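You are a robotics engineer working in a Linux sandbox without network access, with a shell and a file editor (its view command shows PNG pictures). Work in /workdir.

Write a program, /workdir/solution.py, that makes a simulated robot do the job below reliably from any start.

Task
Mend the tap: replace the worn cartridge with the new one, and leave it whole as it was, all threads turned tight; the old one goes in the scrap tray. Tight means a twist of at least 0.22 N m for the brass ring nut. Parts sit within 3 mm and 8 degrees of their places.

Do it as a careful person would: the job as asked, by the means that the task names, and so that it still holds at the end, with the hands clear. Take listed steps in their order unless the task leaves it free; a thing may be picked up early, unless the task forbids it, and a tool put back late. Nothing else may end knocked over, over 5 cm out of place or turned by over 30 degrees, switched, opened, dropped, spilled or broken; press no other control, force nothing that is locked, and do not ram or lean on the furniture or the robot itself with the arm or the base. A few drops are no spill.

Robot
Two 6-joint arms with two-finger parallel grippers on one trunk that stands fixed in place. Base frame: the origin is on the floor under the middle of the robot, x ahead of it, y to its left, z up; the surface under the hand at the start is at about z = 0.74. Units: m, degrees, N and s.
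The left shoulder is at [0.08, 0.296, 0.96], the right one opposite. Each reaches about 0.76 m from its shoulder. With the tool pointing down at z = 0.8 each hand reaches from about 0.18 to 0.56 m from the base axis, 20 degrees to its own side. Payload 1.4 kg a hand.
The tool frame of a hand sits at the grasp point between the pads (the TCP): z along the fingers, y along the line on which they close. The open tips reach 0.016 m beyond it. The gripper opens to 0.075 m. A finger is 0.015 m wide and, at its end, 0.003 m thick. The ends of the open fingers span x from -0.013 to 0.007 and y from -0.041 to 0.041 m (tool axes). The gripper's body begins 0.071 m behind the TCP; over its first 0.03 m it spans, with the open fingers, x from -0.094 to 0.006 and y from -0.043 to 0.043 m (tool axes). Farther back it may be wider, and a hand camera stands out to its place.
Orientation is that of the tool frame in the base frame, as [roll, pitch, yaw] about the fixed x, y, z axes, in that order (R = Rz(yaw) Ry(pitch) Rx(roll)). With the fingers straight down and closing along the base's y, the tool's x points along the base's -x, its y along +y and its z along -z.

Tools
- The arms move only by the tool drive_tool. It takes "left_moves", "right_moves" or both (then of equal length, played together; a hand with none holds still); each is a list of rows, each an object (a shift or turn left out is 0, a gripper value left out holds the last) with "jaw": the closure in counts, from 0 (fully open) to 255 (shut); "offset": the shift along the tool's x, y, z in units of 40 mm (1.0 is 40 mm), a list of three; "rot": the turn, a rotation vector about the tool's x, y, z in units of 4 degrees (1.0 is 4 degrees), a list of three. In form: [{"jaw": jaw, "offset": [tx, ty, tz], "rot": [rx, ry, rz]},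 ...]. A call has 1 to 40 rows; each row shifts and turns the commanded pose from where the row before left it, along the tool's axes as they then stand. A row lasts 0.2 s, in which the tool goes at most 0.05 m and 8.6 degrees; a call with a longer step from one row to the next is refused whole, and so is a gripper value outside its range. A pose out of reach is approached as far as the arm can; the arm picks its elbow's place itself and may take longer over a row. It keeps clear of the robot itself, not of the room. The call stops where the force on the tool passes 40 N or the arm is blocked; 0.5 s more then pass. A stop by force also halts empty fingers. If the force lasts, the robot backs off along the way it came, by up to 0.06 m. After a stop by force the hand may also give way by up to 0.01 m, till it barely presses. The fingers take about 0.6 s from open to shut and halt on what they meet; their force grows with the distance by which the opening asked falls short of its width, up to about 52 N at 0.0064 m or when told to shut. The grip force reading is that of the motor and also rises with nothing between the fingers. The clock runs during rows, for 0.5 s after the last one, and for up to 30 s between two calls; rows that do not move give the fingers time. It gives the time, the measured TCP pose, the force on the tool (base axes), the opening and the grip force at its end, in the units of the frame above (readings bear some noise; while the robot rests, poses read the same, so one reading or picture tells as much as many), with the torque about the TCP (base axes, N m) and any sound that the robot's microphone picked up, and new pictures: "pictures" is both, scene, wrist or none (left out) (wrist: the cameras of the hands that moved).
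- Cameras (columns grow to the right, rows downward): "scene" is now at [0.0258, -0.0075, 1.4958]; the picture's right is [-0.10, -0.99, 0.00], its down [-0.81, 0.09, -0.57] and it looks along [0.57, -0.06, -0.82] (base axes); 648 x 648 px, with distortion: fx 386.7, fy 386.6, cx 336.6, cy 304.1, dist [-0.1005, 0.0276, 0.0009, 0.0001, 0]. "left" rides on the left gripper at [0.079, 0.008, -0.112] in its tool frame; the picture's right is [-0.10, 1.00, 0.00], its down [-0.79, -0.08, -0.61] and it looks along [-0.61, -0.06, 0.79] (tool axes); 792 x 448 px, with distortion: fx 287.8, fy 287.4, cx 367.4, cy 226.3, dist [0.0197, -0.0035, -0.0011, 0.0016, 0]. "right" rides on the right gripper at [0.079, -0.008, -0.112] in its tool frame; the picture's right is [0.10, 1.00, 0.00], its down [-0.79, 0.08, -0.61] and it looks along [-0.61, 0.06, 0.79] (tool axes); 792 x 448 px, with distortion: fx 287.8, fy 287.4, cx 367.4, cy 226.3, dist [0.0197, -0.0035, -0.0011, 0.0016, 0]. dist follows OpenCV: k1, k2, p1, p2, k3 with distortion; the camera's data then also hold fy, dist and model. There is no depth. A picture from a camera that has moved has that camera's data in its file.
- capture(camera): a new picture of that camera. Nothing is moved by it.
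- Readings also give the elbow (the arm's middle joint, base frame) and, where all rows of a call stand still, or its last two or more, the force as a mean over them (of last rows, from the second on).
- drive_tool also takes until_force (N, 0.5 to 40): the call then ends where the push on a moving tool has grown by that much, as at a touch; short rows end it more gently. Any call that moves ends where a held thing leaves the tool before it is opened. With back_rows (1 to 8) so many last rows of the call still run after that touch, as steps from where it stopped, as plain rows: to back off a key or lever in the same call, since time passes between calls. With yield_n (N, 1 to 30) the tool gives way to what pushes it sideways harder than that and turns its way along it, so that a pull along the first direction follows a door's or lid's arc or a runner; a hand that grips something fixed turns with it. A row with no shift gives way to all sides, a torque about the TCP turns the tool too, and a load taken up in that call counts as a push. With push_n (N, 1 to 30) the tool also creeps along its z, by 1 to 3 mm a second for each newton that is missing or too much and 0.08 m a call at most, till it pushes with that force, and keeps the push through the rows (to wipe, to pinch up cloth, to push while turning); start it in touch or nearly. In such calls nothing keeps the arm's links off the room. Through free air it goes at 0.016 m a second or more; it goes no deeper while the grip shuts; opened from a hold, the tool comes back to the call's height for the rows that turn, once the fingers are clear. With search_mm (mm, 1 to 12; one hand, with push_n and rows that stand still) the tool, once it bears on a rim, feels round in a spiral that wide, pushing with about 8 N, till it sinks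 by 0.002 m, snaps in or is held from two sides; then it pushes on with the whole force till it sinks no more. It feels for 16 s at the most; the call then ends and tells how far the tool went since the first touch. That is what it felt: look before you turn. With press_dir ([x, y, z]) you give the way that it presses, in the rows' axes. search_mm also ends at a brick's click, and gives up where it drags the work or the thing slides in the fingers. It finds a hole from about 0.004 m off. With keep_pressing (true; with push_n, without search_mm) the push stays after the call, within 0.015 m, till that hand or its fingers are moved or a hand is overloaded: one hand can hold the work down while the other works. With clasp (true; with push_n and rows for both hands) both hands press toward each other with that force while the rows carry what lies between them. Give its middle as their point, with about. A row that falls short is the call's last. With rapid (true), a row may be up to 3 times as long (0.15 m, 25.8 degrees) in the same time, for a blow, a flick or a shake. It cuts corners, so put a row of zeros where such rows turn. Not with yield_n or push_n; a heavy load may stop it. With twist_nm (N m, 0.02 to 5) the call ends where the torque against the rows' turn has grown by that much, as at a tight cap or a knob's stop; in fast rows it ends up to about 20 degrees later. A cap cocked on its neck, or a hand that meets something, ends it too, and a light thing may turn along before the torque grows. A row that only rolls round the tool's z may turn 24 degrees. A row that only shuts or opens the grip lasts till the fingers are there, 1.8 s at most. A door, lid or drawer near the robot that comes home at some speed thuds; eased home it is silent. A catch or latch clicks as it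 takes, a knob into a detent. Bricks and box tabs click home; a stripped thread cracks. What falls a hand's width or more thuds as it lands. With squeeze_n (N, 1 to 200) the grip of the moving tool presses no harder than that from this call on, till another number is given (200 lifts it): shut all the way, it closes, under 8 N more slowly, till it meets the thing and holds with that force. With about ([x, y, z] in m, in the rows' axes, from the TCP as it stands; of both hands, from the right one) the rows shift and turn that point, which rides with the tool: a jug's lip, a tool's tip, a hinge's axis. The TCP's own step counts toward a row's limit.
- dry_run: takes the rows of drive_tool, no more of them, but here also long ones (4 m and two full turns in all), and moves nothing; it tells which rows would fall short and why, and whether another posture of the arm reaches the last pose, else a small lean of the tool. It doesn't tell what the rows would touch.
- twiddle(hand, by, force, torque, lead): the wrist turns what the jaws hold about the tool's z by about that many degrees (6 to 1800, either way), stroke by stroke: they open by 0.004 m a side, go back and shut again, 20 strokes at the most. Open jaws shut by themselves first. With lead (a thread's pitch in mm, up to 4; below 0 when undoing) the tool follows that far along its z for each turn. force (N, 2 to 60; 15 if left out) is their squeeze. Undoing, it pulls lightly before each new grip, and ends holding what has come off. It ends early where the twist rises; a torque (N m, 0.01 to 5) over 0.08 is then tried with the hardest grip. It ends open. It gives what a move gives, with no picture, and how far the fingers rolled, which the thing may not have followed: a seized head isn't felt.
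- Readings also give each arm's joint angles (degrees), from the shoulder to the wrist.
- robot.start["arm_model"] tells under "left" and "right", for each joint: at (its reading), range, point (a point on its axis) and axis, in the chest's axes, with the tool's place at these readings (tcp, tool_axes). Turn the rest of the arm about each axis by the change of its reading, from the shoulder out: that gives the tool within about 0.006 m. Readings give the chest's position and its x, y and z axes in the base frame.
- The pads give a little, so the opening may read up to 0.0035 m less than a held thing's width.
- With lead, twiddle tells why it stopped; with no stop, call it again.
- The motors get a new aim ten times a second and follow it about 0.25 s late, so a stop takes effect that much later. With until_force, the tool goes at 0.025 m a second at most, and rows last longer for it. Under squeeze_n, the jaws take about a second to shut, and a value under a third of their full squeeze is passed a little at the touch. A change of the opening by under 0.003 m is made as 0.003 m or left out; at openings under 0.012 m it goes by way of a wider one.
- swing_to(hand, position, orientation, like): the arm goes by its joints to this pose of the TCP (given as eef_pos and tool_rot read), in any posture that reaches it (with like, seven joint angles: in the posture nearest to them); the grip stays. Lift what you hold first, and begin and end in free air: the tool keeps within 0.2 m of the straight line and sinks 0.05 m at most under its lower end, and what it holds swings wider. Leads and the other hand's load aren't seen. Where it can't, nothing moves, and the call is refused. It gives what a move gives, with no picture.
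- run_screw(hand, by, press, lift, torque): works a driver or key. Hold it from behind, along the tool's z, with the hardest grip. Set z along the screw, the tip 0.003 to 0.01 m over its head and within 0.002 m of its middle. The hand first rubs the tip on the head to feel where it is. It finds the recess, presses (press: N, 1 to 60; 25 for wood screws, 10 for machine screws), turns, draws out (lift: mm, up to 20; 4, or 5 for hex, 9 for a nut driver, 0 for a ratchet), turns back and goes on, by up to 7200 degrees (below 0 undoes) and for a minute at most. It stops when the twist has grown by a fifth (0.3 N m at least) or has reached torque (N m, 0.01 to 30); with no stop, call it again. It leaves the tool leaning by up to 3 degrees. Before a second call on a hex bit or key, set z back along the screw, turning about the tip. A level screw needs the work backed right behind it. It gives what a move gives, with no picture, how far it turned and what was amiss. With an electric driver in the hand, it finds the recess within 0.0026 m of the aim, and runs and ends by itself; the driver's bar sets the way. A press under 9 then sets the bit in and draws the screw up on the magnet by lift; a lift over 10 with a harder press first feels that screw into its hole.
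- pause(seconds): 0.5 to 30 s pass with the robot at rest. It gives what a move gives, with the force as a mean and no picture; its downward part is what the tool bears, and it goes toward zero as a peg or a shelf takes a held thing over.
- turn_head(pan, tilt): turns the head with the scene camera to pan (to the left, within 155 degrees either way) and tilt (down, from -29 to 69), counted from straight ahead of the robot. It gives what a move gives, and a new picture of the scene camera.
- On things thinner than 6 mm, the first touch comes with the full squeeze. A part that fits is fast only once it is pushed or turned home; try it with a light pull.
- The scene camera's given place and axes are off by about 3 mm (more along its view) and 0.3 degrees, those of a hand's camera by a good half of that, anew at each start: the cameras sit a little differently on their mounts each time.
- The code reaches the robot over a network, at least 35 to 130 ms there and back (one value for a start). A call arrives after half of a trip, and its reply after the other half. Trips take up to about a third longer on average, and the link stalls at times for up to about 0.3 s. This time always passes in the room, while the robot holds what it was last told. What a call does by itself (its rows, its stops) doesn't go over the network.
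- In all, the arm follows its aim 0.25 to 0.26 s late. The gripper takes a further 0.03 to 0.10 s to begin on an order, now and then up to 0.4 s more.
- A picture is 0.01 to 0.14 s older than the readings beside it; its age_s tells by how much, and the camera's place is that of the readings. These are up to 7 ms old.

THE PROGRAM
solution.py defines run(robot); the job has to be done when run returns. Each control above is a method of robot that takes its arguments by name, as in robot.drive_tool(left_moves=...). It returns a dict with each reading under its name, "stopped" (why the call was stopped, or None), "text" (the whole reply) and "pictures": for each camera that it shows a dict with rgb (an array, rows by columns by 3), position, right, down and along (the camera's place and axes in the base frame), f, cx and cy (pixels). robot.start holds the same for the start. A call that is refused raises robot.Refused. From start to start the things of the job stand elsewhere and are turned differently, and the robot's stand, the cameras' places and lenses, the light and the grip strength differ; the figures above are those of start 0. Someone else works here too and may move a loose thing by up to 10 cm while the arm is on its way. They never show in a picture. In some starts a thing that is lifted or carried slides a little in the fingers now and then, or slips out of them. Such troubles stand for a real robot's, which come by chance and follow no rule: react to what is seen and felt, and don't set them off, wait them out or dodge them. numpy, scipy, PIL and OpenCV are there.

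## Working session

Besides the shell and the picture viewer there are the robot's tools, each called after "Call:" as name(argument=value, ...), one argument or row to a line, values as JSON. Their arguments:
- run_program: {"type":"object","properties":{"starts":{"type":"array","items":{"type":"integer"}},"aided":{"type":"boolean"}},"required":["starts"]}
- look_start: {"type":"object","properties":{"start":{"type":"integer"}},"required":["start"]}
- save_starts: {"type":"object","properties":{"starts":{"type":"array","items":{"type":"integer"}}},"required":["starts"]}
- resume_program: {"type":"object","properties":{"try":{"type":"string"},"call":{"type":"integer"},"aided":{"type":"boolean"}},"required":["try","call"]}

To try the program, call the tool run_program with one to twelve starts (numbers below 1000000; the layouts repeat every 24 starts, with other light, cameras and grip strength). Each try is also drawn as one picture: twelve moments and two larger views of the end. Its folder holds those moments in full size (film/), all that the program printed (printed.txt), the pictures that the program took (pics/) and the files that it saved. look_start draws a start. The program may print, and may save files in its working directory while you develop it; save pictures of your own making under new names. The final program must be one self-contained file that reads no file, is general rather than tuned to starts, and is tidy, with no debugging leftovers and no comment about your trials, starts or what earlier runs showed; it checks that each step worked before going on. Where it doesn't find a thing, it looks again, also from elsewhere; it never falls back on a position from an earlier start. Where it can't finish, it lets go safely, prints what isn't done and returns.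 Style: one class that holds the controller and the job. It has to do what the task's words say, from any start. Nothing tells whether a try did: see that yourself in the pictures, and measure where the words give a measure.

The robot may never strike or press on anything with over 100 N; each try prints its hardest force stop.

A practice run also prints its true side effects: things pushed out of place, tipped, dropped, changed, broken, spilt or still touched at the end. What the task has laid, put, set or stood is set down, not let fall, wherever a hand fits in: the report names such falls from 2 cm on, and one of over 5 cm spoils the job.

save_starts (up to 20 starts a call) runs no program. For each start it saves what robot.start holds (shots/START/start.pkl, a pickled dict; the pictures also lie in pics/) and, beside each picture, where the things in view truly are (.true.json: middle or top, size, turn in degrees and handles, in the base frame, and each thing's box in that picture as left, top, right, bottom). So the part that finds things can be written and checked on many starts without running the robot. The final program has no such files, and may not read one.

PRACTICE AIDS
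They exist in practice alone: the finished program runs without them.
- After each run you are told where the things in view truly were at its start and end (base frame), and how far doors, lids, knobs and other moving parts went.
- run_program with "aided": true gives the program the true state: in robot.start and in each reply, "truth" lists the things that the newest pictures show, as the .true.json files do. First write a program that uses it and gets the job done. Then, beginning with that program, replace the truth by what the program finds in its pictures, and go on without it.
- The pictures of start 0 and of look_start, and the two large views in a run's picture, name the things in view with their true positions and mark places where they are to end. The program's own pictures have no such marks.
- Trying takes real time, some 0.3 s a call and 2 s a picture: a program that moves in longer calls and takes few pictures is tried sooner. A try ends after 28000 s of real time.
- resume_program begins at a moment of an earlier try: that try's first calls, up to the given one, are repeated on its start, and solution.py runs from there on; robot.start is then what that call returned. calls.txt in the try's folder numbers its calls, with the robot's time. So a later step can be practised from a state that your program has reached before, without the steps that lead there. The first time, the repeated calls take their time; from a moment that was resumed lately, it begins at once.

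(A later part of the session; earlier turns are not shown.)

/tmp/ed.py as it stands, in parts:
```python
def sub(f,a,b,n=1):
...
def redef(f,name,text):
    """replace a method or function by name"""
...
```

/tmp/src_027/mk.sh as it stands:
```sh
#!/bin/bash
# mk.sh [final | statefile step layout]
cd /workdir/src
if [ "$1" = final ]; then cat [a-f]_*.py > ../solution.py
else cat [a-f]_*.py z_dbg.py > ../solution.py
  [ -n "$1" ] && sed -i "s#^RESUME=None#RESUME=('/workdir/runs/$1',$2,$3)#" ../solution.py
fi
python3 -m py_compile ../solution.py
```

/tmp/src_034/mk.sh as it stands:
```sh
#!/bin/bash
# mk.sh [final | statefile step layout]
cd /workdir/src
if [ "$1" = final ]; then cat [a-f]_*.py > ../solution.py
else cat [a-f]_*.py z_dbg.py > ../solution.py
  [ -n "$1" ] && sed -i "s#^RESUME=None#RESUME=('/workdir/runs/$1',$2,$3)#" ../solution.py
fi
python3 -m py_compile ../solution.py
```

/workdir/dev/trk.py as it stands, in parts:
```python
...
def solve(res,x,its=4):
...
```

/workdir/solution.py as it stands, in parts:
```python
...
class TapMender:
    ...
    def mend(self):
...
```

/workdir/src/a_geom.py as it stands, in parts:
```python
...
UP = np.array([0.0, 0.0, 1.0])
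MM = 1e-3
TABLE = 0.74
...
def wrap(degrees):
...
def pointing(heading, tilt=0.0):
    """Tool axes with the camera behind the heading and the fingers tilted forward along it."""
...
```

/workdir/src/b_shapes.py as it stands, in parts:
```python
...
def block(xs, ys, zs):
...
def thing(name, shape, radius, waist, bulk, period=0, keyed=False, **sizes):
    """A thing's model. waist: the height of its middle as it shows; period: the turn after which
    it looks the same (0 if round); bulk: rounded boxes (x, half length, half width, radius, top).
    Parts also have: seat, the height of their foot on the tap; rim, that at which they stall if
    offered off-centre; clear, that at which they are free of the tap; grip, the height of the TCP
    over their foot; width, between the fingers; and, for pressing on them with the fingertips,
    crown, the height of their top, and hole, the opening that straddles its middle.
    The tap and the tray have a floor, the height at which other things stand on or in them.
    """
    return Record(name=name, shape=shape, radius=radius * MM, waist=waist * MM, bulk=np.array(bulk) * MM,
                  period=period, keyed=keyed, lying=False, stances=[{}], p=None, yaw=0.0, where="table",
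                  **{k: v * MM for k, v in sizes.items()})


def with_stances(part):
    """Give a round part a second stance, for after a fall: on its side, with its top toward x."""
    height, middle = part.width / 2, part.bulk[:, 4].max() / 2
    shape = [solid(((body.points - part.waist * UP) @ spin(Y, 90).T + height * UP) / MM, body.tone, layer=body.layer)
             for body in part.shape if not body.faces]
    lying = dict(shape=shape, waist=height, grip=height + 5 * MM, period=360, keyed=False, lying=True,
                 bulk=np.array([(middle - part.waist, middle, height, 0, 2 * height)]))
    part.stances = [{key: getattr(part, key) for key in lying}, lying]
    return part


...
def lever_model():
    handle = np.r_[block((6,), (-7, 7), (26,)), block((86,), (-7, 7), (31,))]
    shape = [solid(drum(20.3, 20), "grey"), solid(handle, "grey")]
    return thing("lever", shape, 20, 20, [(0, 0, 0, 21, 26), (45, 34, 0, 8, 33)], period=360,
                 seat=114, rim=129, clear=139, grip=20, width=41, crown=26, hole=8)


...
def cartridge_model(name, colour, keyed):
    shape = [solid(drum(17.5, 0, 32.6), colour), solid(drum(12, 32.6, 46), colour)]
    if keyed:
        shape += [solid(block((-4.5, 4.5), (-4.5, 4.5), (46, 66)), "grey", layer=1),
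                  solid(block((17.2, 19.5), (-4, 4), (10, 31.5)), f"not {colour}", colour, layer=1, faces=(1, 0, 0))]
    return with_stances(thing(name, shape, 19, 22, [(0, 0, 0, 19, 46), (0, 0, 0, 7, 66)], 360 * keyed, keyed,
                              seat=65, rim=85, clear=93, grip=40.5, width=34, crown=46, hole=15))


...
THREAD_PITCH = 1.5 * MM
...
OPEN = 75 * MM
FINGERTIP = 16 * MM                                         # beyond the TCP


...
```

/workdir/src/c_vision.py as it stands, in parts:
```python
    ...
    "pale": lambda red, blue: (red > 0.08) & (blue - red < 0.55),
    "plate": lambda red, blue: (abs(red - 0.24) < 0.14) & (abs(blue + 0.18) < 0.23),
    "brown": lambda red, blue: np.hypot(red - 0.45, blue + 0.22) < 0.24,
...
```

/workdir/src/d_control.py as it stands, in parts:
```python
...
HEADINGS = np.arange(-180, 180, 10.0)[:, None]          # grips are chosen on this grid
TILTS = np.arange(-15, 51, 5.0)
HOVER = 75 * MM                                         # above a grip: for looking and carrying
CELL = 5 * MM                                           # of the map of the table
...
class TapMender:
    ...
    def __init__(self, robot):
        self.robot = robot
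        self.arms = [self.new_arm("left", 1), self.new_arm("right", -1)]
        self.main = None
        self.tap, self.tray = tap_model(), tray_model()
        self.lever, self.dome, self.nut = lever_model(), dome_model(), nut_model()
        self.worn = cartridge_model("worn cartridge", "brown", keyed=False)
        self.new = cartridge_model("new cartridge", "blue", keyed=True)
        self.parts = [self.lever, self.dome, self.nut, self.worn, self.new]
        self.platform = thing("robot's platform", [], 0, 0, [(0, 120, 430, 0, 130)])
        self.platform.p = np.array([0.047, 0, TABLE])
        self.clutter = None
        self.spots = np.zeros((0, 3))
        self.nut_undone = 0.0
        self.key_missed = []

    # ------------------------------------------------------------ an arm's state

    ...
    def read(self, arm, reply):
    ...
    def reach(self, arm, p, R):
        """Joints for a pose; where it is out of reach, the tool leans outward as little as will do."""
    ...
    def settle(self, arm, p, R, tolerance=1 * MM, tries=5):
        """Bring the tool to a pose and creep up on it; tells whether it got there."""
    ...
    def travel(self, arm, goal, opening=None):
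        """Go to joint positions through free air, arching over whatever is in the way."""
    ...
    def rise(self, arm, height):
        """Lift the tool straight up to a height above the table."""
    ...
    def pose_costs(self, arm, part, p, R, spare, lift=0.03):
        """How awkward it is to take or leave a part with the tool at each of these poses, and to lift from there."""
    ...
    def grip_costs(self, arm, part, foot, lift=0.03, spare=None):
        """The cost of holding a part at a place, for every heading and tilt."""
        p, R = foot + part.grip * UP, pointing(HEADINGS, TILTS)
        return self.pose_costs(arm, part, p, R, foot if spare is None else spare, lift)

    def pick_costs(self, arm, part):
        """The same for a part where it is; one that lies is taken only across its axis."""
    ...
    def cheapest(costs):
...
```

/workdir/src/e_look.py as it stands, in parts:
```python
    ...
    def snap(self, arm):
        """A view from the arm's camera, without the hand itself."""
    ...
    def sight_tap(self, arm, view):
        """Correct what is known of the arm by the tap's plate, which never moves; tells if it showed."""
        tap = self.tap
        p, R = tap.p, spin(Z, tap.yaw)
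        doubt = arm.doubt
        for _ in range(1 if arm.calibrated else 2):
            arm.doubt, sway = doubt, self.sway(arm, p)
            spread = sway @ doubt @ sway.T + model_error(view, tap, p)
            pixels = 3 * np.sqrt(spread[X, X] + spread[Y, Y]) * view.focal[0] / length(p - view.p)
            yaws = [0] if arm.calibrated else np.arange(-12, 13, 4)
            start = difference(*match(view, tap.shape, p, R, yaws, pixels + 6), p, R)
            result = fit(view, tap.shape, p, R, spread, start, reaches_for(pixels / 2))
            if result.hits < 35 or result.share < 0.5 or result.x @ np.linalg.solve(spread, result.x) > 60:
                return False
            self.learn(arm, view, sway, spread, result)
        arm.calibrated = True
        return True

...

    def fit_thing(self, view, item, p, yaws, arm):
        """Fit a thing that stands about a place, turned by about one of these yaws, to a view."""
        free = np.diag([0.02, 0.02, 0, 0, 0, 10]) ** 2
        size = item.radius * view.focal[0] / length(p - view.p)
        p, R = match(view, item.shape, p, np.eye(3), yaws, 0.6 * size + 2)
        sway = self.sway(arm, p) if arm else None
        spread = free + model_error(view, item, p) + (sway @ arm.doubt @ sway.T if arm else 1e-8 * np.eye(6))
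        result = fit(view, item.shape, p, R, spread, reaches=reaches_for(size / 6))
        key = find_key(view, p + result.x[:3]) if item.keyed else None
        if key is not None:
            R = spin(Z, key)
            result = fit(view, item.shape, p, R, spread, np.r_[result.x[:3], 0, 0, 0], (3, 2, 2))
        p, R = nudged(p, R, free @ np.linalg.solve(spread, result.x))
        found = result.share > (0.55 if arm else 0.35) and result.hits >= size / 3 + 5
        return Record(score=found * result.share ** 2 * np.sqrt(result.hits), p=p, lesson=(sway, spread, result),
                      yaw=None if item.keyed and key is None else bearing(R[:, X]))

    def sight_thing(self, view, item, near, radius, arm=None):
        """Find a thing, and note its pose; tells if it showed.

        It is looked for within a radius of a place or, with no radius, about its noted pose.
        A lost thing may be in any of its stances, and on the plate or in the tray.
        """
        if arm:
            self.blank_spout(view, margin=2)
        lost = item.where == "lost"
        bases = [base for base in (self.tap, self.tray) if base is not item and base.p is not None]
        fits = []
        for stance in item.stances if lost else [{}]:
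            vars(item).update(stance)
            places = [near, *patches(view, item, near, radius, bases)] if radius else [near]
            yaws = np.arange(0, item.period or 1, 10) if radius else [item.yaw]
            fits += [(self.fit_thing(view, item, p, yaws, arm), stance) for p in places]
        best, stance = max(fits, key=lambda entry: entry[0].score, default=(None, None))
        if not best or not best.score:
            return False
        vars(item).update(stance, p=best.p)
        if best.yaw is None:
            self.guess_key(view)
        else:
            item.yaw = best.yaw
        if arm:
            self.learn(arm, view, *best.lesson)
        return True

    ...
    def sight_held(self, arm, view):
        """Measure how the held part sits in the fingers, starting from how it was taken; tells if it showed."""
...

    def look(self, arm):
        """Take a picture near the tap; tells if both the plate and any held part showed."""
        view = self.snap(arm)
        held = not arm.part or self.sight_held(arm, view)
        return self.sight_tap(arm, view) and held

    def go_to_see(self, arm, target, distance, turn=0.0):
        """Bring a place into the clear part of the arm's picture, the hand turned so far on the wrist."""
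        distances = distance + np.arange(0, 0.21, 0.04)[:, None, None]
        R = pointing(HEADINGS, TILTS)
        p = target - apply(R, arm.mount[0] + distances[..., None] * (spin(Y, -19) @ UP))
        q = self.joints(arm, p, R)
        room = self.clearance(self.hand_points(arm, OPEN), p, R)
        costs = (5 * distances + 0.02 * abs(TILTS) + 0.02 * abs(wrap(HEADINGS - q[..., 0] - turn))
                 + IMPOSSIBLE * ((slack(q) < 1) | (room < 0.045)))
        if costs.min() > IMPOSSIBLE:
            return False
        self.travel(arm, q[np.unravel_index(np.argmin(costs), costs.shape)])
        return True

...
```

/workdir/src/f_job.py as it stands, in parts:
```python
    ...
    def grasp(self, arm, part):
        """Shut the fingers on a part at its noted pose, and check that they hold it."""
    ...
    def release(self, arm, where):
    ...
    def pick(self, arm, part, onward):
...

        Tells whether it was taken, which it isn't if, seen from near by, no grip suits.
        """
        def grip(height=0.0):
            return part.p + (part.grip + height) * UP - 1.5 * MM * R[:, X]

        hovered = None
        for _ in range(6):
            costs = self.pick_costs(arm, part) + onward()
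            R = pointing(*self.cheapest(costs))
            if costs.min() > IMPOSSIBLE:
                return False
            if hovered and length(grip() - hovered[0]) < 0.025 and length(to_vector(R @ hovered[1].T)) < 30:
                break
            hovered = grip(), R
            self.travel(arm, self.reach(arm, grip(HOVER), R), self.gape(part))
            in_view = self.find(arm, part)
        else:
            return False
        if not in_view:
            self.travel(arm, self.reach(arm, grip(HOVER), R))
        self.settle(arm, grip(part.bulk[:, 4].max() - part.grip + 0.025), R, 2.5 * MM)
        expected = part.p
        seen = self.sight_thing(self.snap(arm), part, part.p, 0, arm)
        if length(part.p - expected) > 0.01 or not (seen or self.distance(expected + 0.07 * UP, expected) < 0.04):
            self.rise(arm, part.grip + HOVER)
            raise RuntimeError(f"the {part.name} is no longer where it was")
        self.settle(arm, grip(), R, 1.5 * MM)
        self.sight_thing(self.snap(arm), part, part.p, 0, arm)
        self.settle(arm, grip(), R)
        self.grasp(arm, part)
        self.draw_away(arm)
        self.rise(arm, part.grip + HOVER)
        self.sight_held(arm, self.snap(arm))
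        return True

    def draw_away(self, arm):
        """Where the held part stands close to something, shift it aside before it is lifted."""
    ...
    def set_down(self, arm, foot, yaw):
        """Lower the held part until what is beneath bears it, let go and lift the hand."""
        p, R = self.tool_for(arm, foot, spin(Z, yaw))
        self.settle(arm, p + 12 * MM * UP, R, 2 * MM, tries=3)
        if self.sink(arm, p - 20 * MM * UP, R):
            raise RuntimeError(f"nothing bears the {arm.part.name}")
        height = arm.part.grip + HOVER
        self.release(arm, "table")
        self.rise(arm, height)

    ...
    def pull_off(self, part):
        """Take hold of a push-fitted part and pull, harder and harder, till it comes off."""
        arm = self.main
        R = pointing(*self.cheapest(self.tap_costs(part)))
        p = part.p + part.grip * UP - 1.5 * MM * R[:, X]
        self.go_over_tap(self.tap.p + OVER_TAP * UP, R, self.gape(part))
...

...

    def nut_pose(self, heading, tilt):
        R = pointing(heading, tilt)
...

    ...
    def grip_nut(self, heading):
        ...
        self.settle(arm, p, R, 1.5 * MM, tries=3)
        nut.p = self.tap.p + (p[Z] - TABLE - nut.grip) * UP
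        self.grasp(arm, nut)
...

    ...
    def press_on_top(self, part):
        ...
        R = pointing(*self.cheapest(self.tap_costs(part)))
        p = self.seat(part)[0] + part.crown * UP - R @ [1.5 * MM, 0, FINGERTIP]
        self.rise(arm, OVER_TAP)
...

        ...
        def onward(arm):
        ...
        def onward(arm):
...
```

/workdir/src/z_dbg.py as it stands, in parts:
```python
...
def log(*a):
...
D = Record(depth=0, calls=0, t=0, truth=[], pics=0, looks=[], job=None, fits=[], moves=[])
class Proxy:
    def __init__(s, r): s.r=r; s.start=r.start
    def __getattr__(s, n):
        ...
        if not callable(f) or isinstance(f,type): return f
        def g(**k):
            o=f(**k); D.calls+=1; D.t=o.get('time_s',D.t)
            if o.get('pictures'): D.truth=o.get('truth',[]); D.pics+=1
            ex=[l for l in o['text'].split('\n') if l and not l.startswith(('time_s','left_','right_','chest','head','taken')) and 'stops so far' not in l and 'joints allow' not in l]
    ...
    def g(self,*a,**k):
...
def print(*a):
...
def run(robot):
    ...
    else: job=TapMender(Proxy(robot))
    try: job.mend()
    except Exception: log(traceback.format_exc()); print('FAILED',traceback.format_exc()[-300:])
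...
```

View /tmp/m.png

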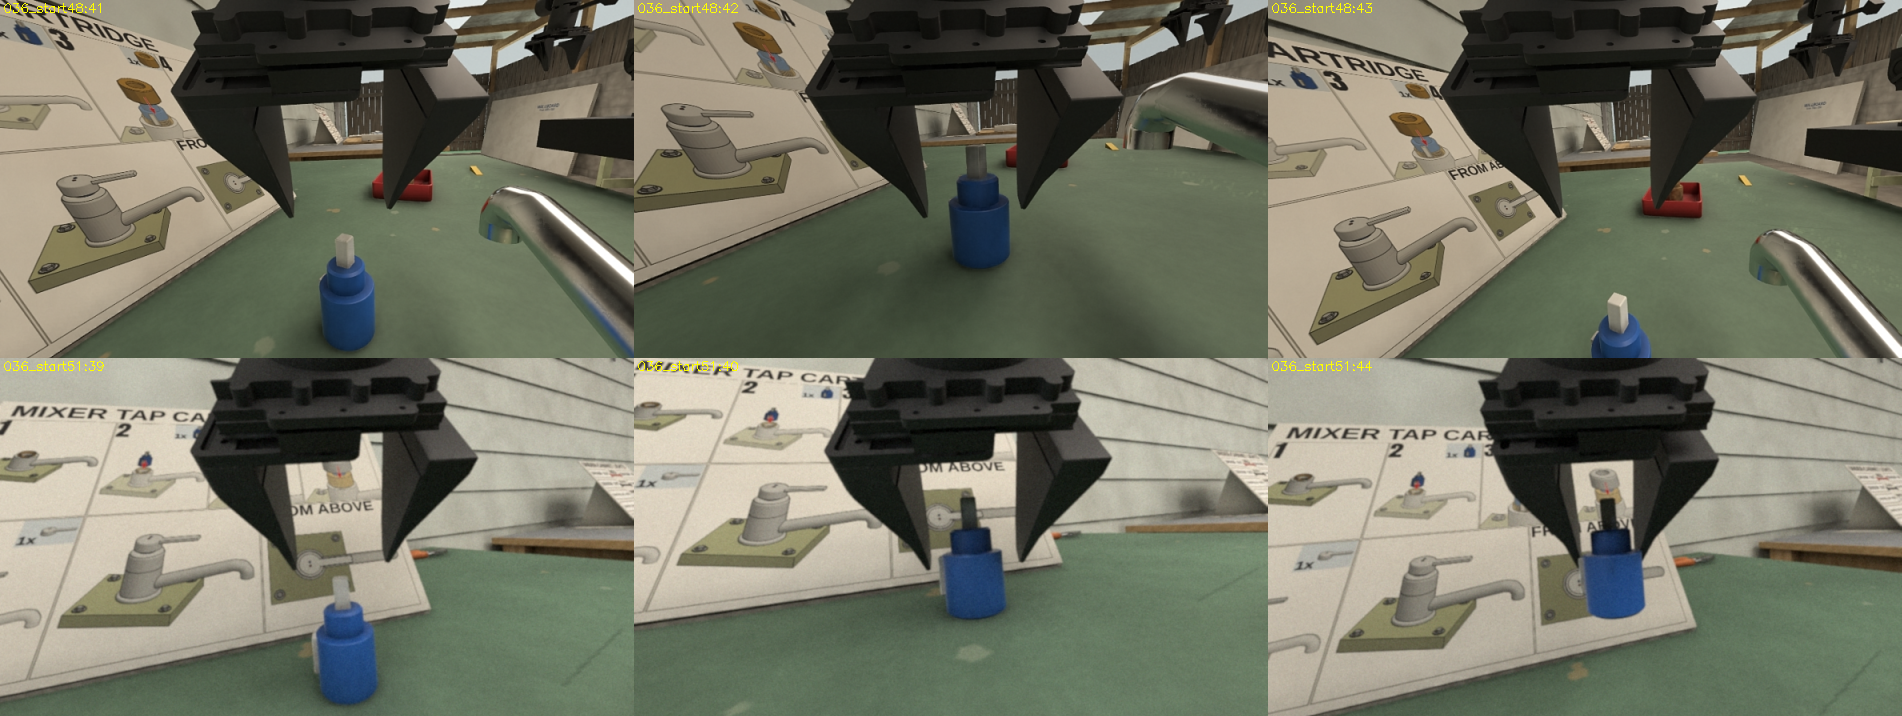

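```bash
cd /workdir; cp -r src /tmp/src_036; cat > /tmp/e1.py <<'EOF'
exec(open('/tmp/ed.py').read())
sub('b_shapes.py','np.r_[block((6,), (-7, 7), (26,)), block((86,), (-7, 7), (31,))]','np.r_[block((6,), (-7.5, 7.5), (18,)), block((85,), (-7.5, 7.5), (31,))]')
sub('b_shapes.py','''FINGERTIP = 16 * MM                                         # beyond the TCP
''','''PAD = np.array([1.5, 0, 8]) * MM                            # the middle of the pads, in the tool frame
FINGERTIPS = np.array([1.5, 0, 16]) * MM


def grip_place(part, foot, R):
    """Where the TCP is when the pads hold a part that stands at a place."""
    return foot + part.grip * UP - R @ PAD
''')
sub('b_shapes.py','grip, the height of the TCP\n    over their foot;','grip, the height of the pads\n    over their foot;')
sub('b_shapes.py','grip=height + 5 * MM','grip=height - 2 * MM')
sub('b_shapes.py','grip=20','grip=12',0)
sub('b_shapes.py','grip=40.5','grip=32.5')
sub('c_vision.py','(abs(blue + 0.18) < 0.23)','(abs(blue + 0.16) < 0.25)')
sub('d_control.py','''        p, R = foot + part.grip * UP, pointing(HEADINGS, TILTS)
        return self.pose_costs(arm, part, p, R, foot if spare is None else spare, lift)''','''        R = pointing(HEADINGS, TILTS)
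        return self.pose_costs(arm, part, grip_place(part, foot, R), R, foot if spare is None else spare, lift)''')
sub('d_control.py','HOVER = 75 * MM                                         # above a grip: for looking and carrying','HOVER = 75 * MM                                         # above a grip: for looking and carrying')
sub('d_control.py','''        self.key_missed = []
''','''        self.key_missed = []
        self.shunned = 0
''')
sub('e_look.py','''            if result.hits < 35 or result.share < 0.5 or result.x @ np.linalg.solve(spread, result.x) > 60:''','''            hits, share = (20, 0.3) if arm.calibrated else (35, 0.5)
            if result.hits < hits or result.share < share or result.x @ np.linalg.solve(spread, result.x) > 60:''')
sub('e_look.py','def fit_thing(self, view, item, p, yaws, arm):','def fit_thing(self, view, item, p, yaws, arm, least_share):')
sub('e_look.py','result.share > (0.55 if arm else 0.35) and','result.share > least_share and')
sub('e_look.py','self.fit_thing(view, item, p, yaws, arm), stance)','self.fit_thing(view, item, p, yaws, arm, 0.55 if arm and radius else 0.35), stance)')
redef('e_look.py','look','''
    def look(self, arm):
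        """Take a picture near the tap; tells if the held part showed or, with an empty hand, the plate."""
        view = self.snap(arm)
        held = arm.part and self.sight_held(arm, view)
        plate = self.sight_tap(arm, view)
        return held if arm.part else plate
''')
sub('f_job.py','''            return part.p + (part.grip + height) * UP - 1.5 * MM * R[:, X]''','''            return grip_place(part, part.p + height * UP, R)''')
sub('f_job.py','''            costs = self.pick_costs(arm, part) + onward()
            R = pointing(*self.cheapest(costs))
''','''            costs = self.pick_costs(arm, part) + onward()
            heading, tilt = self.cheapest(costs + self.shunned)
            R = pointing(heading, tilt)
''')
sub('f_job.py','''        if not in_view:
            self.travel(arm, self.reach(arm, grip(HOVER), R))
        self.settle(arm, grip(part.bulk[:, 4].max() - part.grip + 0.025), R, 2.5 * MM)
''','''        self.shunned += 0.3 * np.exp(-(wrap(HEADINGS - heading) / 25) ** 2 - ((TILTS - tilt) / 12) ** 2)
        if not in_view:
            self.travel(arm, self.reach(arm, grip(HOVER), R))
        self.settle(arm, grip(part.bulk[:, 4].max() - part.grip + 0.017), R, 2.5 * MM)
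''')
sub('f_job.py','''            self.rise(arm, part.grip + HOVER)
            raise RuntimeError(f"the {part.name} is no longer''','''            self.rise(arm, grip(HOVER)[Z] - TABLE)
            raise RuntimeError(f"the {part.name} is no longer''')
sub('f_job.py','''        self.grasp(arm, part)
        self.draw_away(arm)
        self.rise(arm, part.grip + HOVER)
''','''        self.grasp(arm, part)
        self.shunned = 0
        self.draw_away(arm)
        self.rise(arm, grip(HOVER)[Z] - TABLE)
''')
sub('f_job.py','''        height = arm.part.grip + HOVER
        self.release(arm, "table")
        self.rise(arm, height)''','''        self.release(arm, "table")
        self.rise(arm, p[Z] - TABLE + HOVER)''')
sub('f_job.py','p = part.p + part.grip * UP - 1.5 * MM * R[:, X]','p = grip_place(part, part.p, R)')
redef('f_job.py','nut_pose','''
    def nut_foot(self):
        return self.tap.p + (self.nut.seat + THREAD_PITCH * self.nut_undone / 360) * UP

    def nut_pose(self, heading, tilt):
        R = pointing(heading, tilt)
        return grip_place(self.nut, self.nut_foot(), R), R
''')
sub('f_job.py','nut.p = self.tap.p + (p[Z] - TABLE - nut.grip) * UP','nut.p = self.nut_foot()')
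sub('f_job.py','R @ [1.5 * MM, 0, FINGERTIP]','R @ FINGERTIPS')
EOF
python3 /tmp/e1.py; grep -n "\.grip\b" src/[a-f]*.py; src/mk.sh; timeout 550 python3 /tmp/reg.py '036_start5[0-6]' 2>&1 | cut -c1-200 | tail -50
```

```text
src/b_shapes.py:112:    return foot + part.grip * UP - R @ PAD
src/f_job.py:91:        self.settle(arm, grip(part.bulk[:, 4].max() - part.grip + 0.017), R, 2.5 * MM)
036_start51 sight_thing(worn cartridge,0.13,right) pic 37 True [(33, 0.89), (34, 0.92)] -> True [(33, 0.89), (33, 0.89)] moved [ 1.69  0.19 -4.  ]
036_start51 sight_thing(lever,0,left) pic 82 False [(40, 0.48)] -> True [(76, 0.93)] 
036_start51 sight_thing(lever,0,left) pic 84 False [(41, 0.49)] -> True [(78, 0.94)] 
036_start51 sight_thing(lever,0.13,left) pic 85 False [(43, 0.52), (43, 0.52), (28, 0.3 -> True [(74, 0.91), (74, 0.91), (27, 0.42), (5, 0.38), (12, 0.3)] 
036_start51 sight_thing(lever,0,left) pic 87 False [(42, 0.5)] -> True [(79, 0.94)] 
036_start51 sight_thing(lever,0,left) pic 89 False [(43, 0.5)] -> True [(82, 0.98)] 
036_start51 sight_thing(lever,0,left) pic 91 False [(42, 0.49)] -> True [(74, 0.88)] 
036_start51 sight_thing(lever,0.13,left) pic 92 False [(43, 0.52), (43, 0.52), (31, 0.4 -> True [(74, 0.91), (74, 0.91), (33, 0.52), (4, 0.31), (9, 0.22)] 
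036_start51 sight_thing(lever,0,left) pic 94 False [(43, 0.51)] -> True [(76, 0.9)] 
036_start52 sight_tap(left) pic 20 False [(50, 0.49)] x [0.7 0.2 -0.2 -0. -0.1 -0.1] p  -> True [(64, 0.62)] 
036_start52 sight_tap(left) pic 40 False [(33, 0.67)] x [-1.3 -1.3 -0.5 -0.1 0.1 0.] p  -> True [(33, 0.67)] moved [1.05 1.01 0.39]
036_start53 sight_thing(worn cartridge,0.13,right) pic 39 True [(22, 0.67), (24, 0.73)] -> True [(22, 0.67), (24, 0.73)] moved [-0.41  1.69 -4.  ]
036_start53 sight_tap(left) pic 41 False [(21, 0.68)] x [-0.1 -0.8 -0.2 -0.2 -0.1 0.3]  -> True [(22, 0.71)] 
036_start54 sight_thing(worn cartridge,0.13,right) pic 38 True [(32, 0.89), (33, 0.89)] -> True [(32, 0.89), (34, 0.92)] moved [ 1.79  0.7  -4.  ]
036_start55 sight_tap(right) pic 30 True [(53, 0.54), (56, 0.58)] x [3.9 11.6 -8.4 1.6  -> True [(55, 0.56), (56, 0.58)] moved [ 1.35  0.43 -1.08]
036_start56 sight_tap(left) pic 6 False [(48, 0.4)] x [0.3 -0.4 0.5 0.1 0. 0.] p [-0.6  -> True [(84, 0.69)] 
036_start56 sight_tap(left) pic 7 False [(53, 0.44)] x [0.2 -0.4 0.5 0.1 -0.1 0.1] p [- -> True [(86, 0.7)] 
036_start56 sight_tap(left) pic 8 False [(51, 0.42)] x [0.3 -0.3 0.7 0.2 0. 0.1] p [-0. -> True [(82, 0.67)] 
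036_start56 sight_tap(left) pic 9 False [(56, 0.49)] x [0.1 -0.6 0.6 0.1 -0.1 0.1] p [- -> True [(91, 0.8)] 
036_start56 sight_tap(left) pic 18 False [(59, 0.45)] x [0.5 0.2 0.7 0.2 0.1 -0.4] p [- -> True [(97, 0.75)] 
036_start56 sight_tap(left) pic 19 False [(44, 0.4)] x [0.6 -0.1 -0.1 0.3 -0. -0.4] p [ -> True [(68, 0.62)] 
036_start56 sight_tap(left) pic 20 False [(40, 0.35)] x [0.7 0.3 0.7 0.2 -0.1 -0.5] p [ -> True [(80, 0.69)] 
036_start56 sight_tap(left) pic 21 False [(43, 0.37)] x [0.3 0.4 0.4 0.4 -0.1 -0.5] p [ -> True [(81, 0.7)] 
036_start56 sight_tap(left) pic 22 False [(51, 0.45)] x [0.3 -0. 0.7 0.2 -0.1 -0.4] p [ -> True [(67, 0.59)] 
036_start56 sight_tap(left) pic 23 False [(47, 0.39)] x [0.6 -0.2 0.6 0.2 -0.1 -0.5] p  -> True [(70, 0.58)] 
036_start56 sight_tap(left) pic 24 False [(42, 0.37)] x [-1.3 0.3 0.5 0.3 0.1 -0.5] p [ -> True [(66, 0.58)] 
036_start56 sight_tap(left) pic 58 False [(57, 0.5)] x [-0.3 -0.2 -0.1 -0.2 0.1 -0.1] p -> True [(91, 0.78)] 
036_start56 sight_tap(left) pic 79 False [(64, 0.5)] x [1.2 -0.1 0.8 0.1 -0.1 -0.3] p [ -> True [(101, 0.78)] 
036_start56 sight_tap(left) pic 81 False [(55, 0.44)] x [-0. 0.8 0.4 0.1 -0. -0.1] p [- -> True [(100, 0.81)] 
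036_start56 sight_tap(left) pic 82 False [(58, 0.47)] x [0.1 1. -0.3 0.2 -0. -0.1] p [- -> True [(99, 0.79)] 
036_start56 sight_tap(left) pic 83 False [(61, 0.49)] x [1.2 1.3 1.2 0.2 -0.2 -0.] p [- -> True [(100, 0.8)] 
036_start56 sight_tap(left) pic 93 False [(63, 0.49)] x [-0.2 -0.4 -0. -0.1 0.1 0.1] p  -> True [(103, 0.8)] 
036_start56 sight_tap(left) pic 99 False [(57, 0.46)] x [1.4 -0.7 0.4 -0.1 -0.2 -0.1] p -> True [(98, 0.78)] 
036_start56 sight_tap(left) pic 100 False [(55, 0.42)] x [4.4 0.8 3. 0.1 -0.7 -0.1] p [ -> True [(103, 0.8)] moved [-2.45 -0.17 -2.87]
036_start56 sight_tap(left) pic 101 False [(59, 0.46)] x [0.8 0.8 0.2 0.2 -0.1 -0.] p [ -> True [(96, 0.76)] 
036_start56 sight_tap(left) pic 102 False [(63, 0.49)] x [1.6 1. 1.3 0.1 -0.3 -0.3] p [ -> True [(105, 0.82)] 
787 0.06007844035477014
```

```bash
cd /workdir; cat > /tmp/e2.py <<'EOF'
exec(open('/tmp/ed.py').read())
sub('z_dbg.py','''        def g(**k):
            o=f(**k);''','''        def g(**k):
            if n=='drive_tool' and DROP and D.job: inject(k)
            o=f(**k);''')
sub('z_dbg.py','''class Proxy:''','''DROP=0
DROP_PARTS=''
import random
random.seed(os.urandom(8))
def inject(k):
    for arm in D.job.arms:
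        rows=k.get(arm.name+'_moves')
        if not rows or not arm.part or arm.part.where!='hand' or len(rows)<6 or any('jaw' in r for r in rows) or len(k)>1: continue
        if DROP_PARTS and arm.part.name not in DROP_PARTS: continue
        if getattr(D,'dropped',{}).get(arm.part.name,0)>=1 or random.random()>DROP*len(rows)/30: continue
        i=random.randrange(max(len(rows)-3,1)) if random.random()<0.7 else len(rows)-3
        i=max(i,2)
        rows[i]=dict(rows[i],jaw=int(255*(1-(arm.part.width+0.008)/0.075)))
        if len(rows)>36: del rows[36:]
        rows+=[{'jaw':255},{}]
        D.dropped=getattr(D,'dropped',{}); D.dropped[arm.part.name]=1
        log('INJECT',arm.part.name,i,len(rows)); builtins.print('inject',arm.part.name)
class Proxy:''')
sub('z_dbg.py','''    try: job.mend()''','''    D.job=job
    try: job.mend()''')
EOF
python3 /tmp/e2.py; cat >> src/mk.sh <<'EOF'
[ -n "$DROP" ] && sed -i "s#^DROP=0#DROP=$DROP#; s#^DROP_PARTS=''#DROP_PARTS='$PARTS'#" ../solution.py
true
EOF
src/mk.sh; grep -n "^DROP" solution.py
```

```text
1615:DROP=0
1616:DROP_PARTS=''
```

Call:
run_program(
  starts=[57,75],
  aided=true,
)

```text
start 57: the program ran to its end; ended at 736 s after 565 calls; force stops 0; side effects: none; picture: runs/037_start57/film.png
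truly, at the start (base frame, m): new cartridge middle [0.476, -0.414, 0.773], turned 31.0 degrees; chrome dome middle [0.523, -0.24, 0.832], turned -135.0 degrees; tap lever middle [0.5, -0.263, 0.871], turned -135.0 degrees; worn cartridge middle [0.522, -0.24, 0.838], turned -135.0 degrees; scrap tray top [0.373, -0.356, 0.744], turned 150.0 degrees; scrap tray middle [0.373, -0.356, 0.755], turned 150.0 degrees
truly, at the end (base frame, m): new cartridge middle [0.522, -0.239, 0.838], turned -135.0 degrees; chrome dome middle [0.523, -0.24, 0.832], turned -90.0 degrees; tap lever middle [0.501, -0.264, 0.871], turned -134.0 degrees; worn cartridge middle [0.353, -0.343, 0.777], turned -155.0 degrees; scrap tray top [0.373, -0.356, 0.744], turned 150.0 degrees; 60 mm tile wedge middle [-0.039, -0.541, 0.746], turned -144.0 degrees
#20 Setback while taking the lever off: the lever slipped out of the fingers
#399 Setback while fitting the dome: the dome can't be seen in the fingers
#445 Setback while fitting the dome: the dome can't be seen in the fingers
#519 Setback while fitting the lever: the lever is no longer where it was
#565 The tap is mended.

start 75: the program ran to its end; ended at 689 s after 460 calls; force stops 0; side effects: none; picture: runs/037_start75/film.png
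truly, at the start (base frame, m): new cartridge middle [0.574, -0.128, 0.773], turned 159.0 degrees; chrome dome middle [0.49, 0.25, 0.832], turned -90.0 degrees; tap lever middle [0.49, 0.218, 0.871], turned -90.0 degrees; scrap tray top [0.412, -0.284, 0.744], turned -91.0 degrees; scrap tray middle [0.412, -0.284, 0.755], turned -91.0 degrees; 60 mm tile wedge middle [0.305, -0.36, 0.746], turned -99.0 degrees; leaflet middle [0.752, -0.056, 0.873], turned -100.0 degrees
truly, at the end (base frame, m): new cartridge middle [0.488, 0.25, 0.838], turned -91.0 degrees; brass ring nut middle [0.49, 0.25, 0.83], turned -31.0 degrees; chrome dome middle [0.49, 0.25, 0.832], turned -71.0 degrees; tap lever middle [0.49, 0.218, 0.871], turned -90.0 degrees; worn cartridge middle [0.415, -0.284, 0.777], turned 161.0 degrees; scrap tray top [0.412, -0.284, 0.744], turned -91.0 degrees; 60 mm tile wedge middle [0.305, -0.36, 0.746], turned -99.0 degrees
#460 The tap is mended.
```

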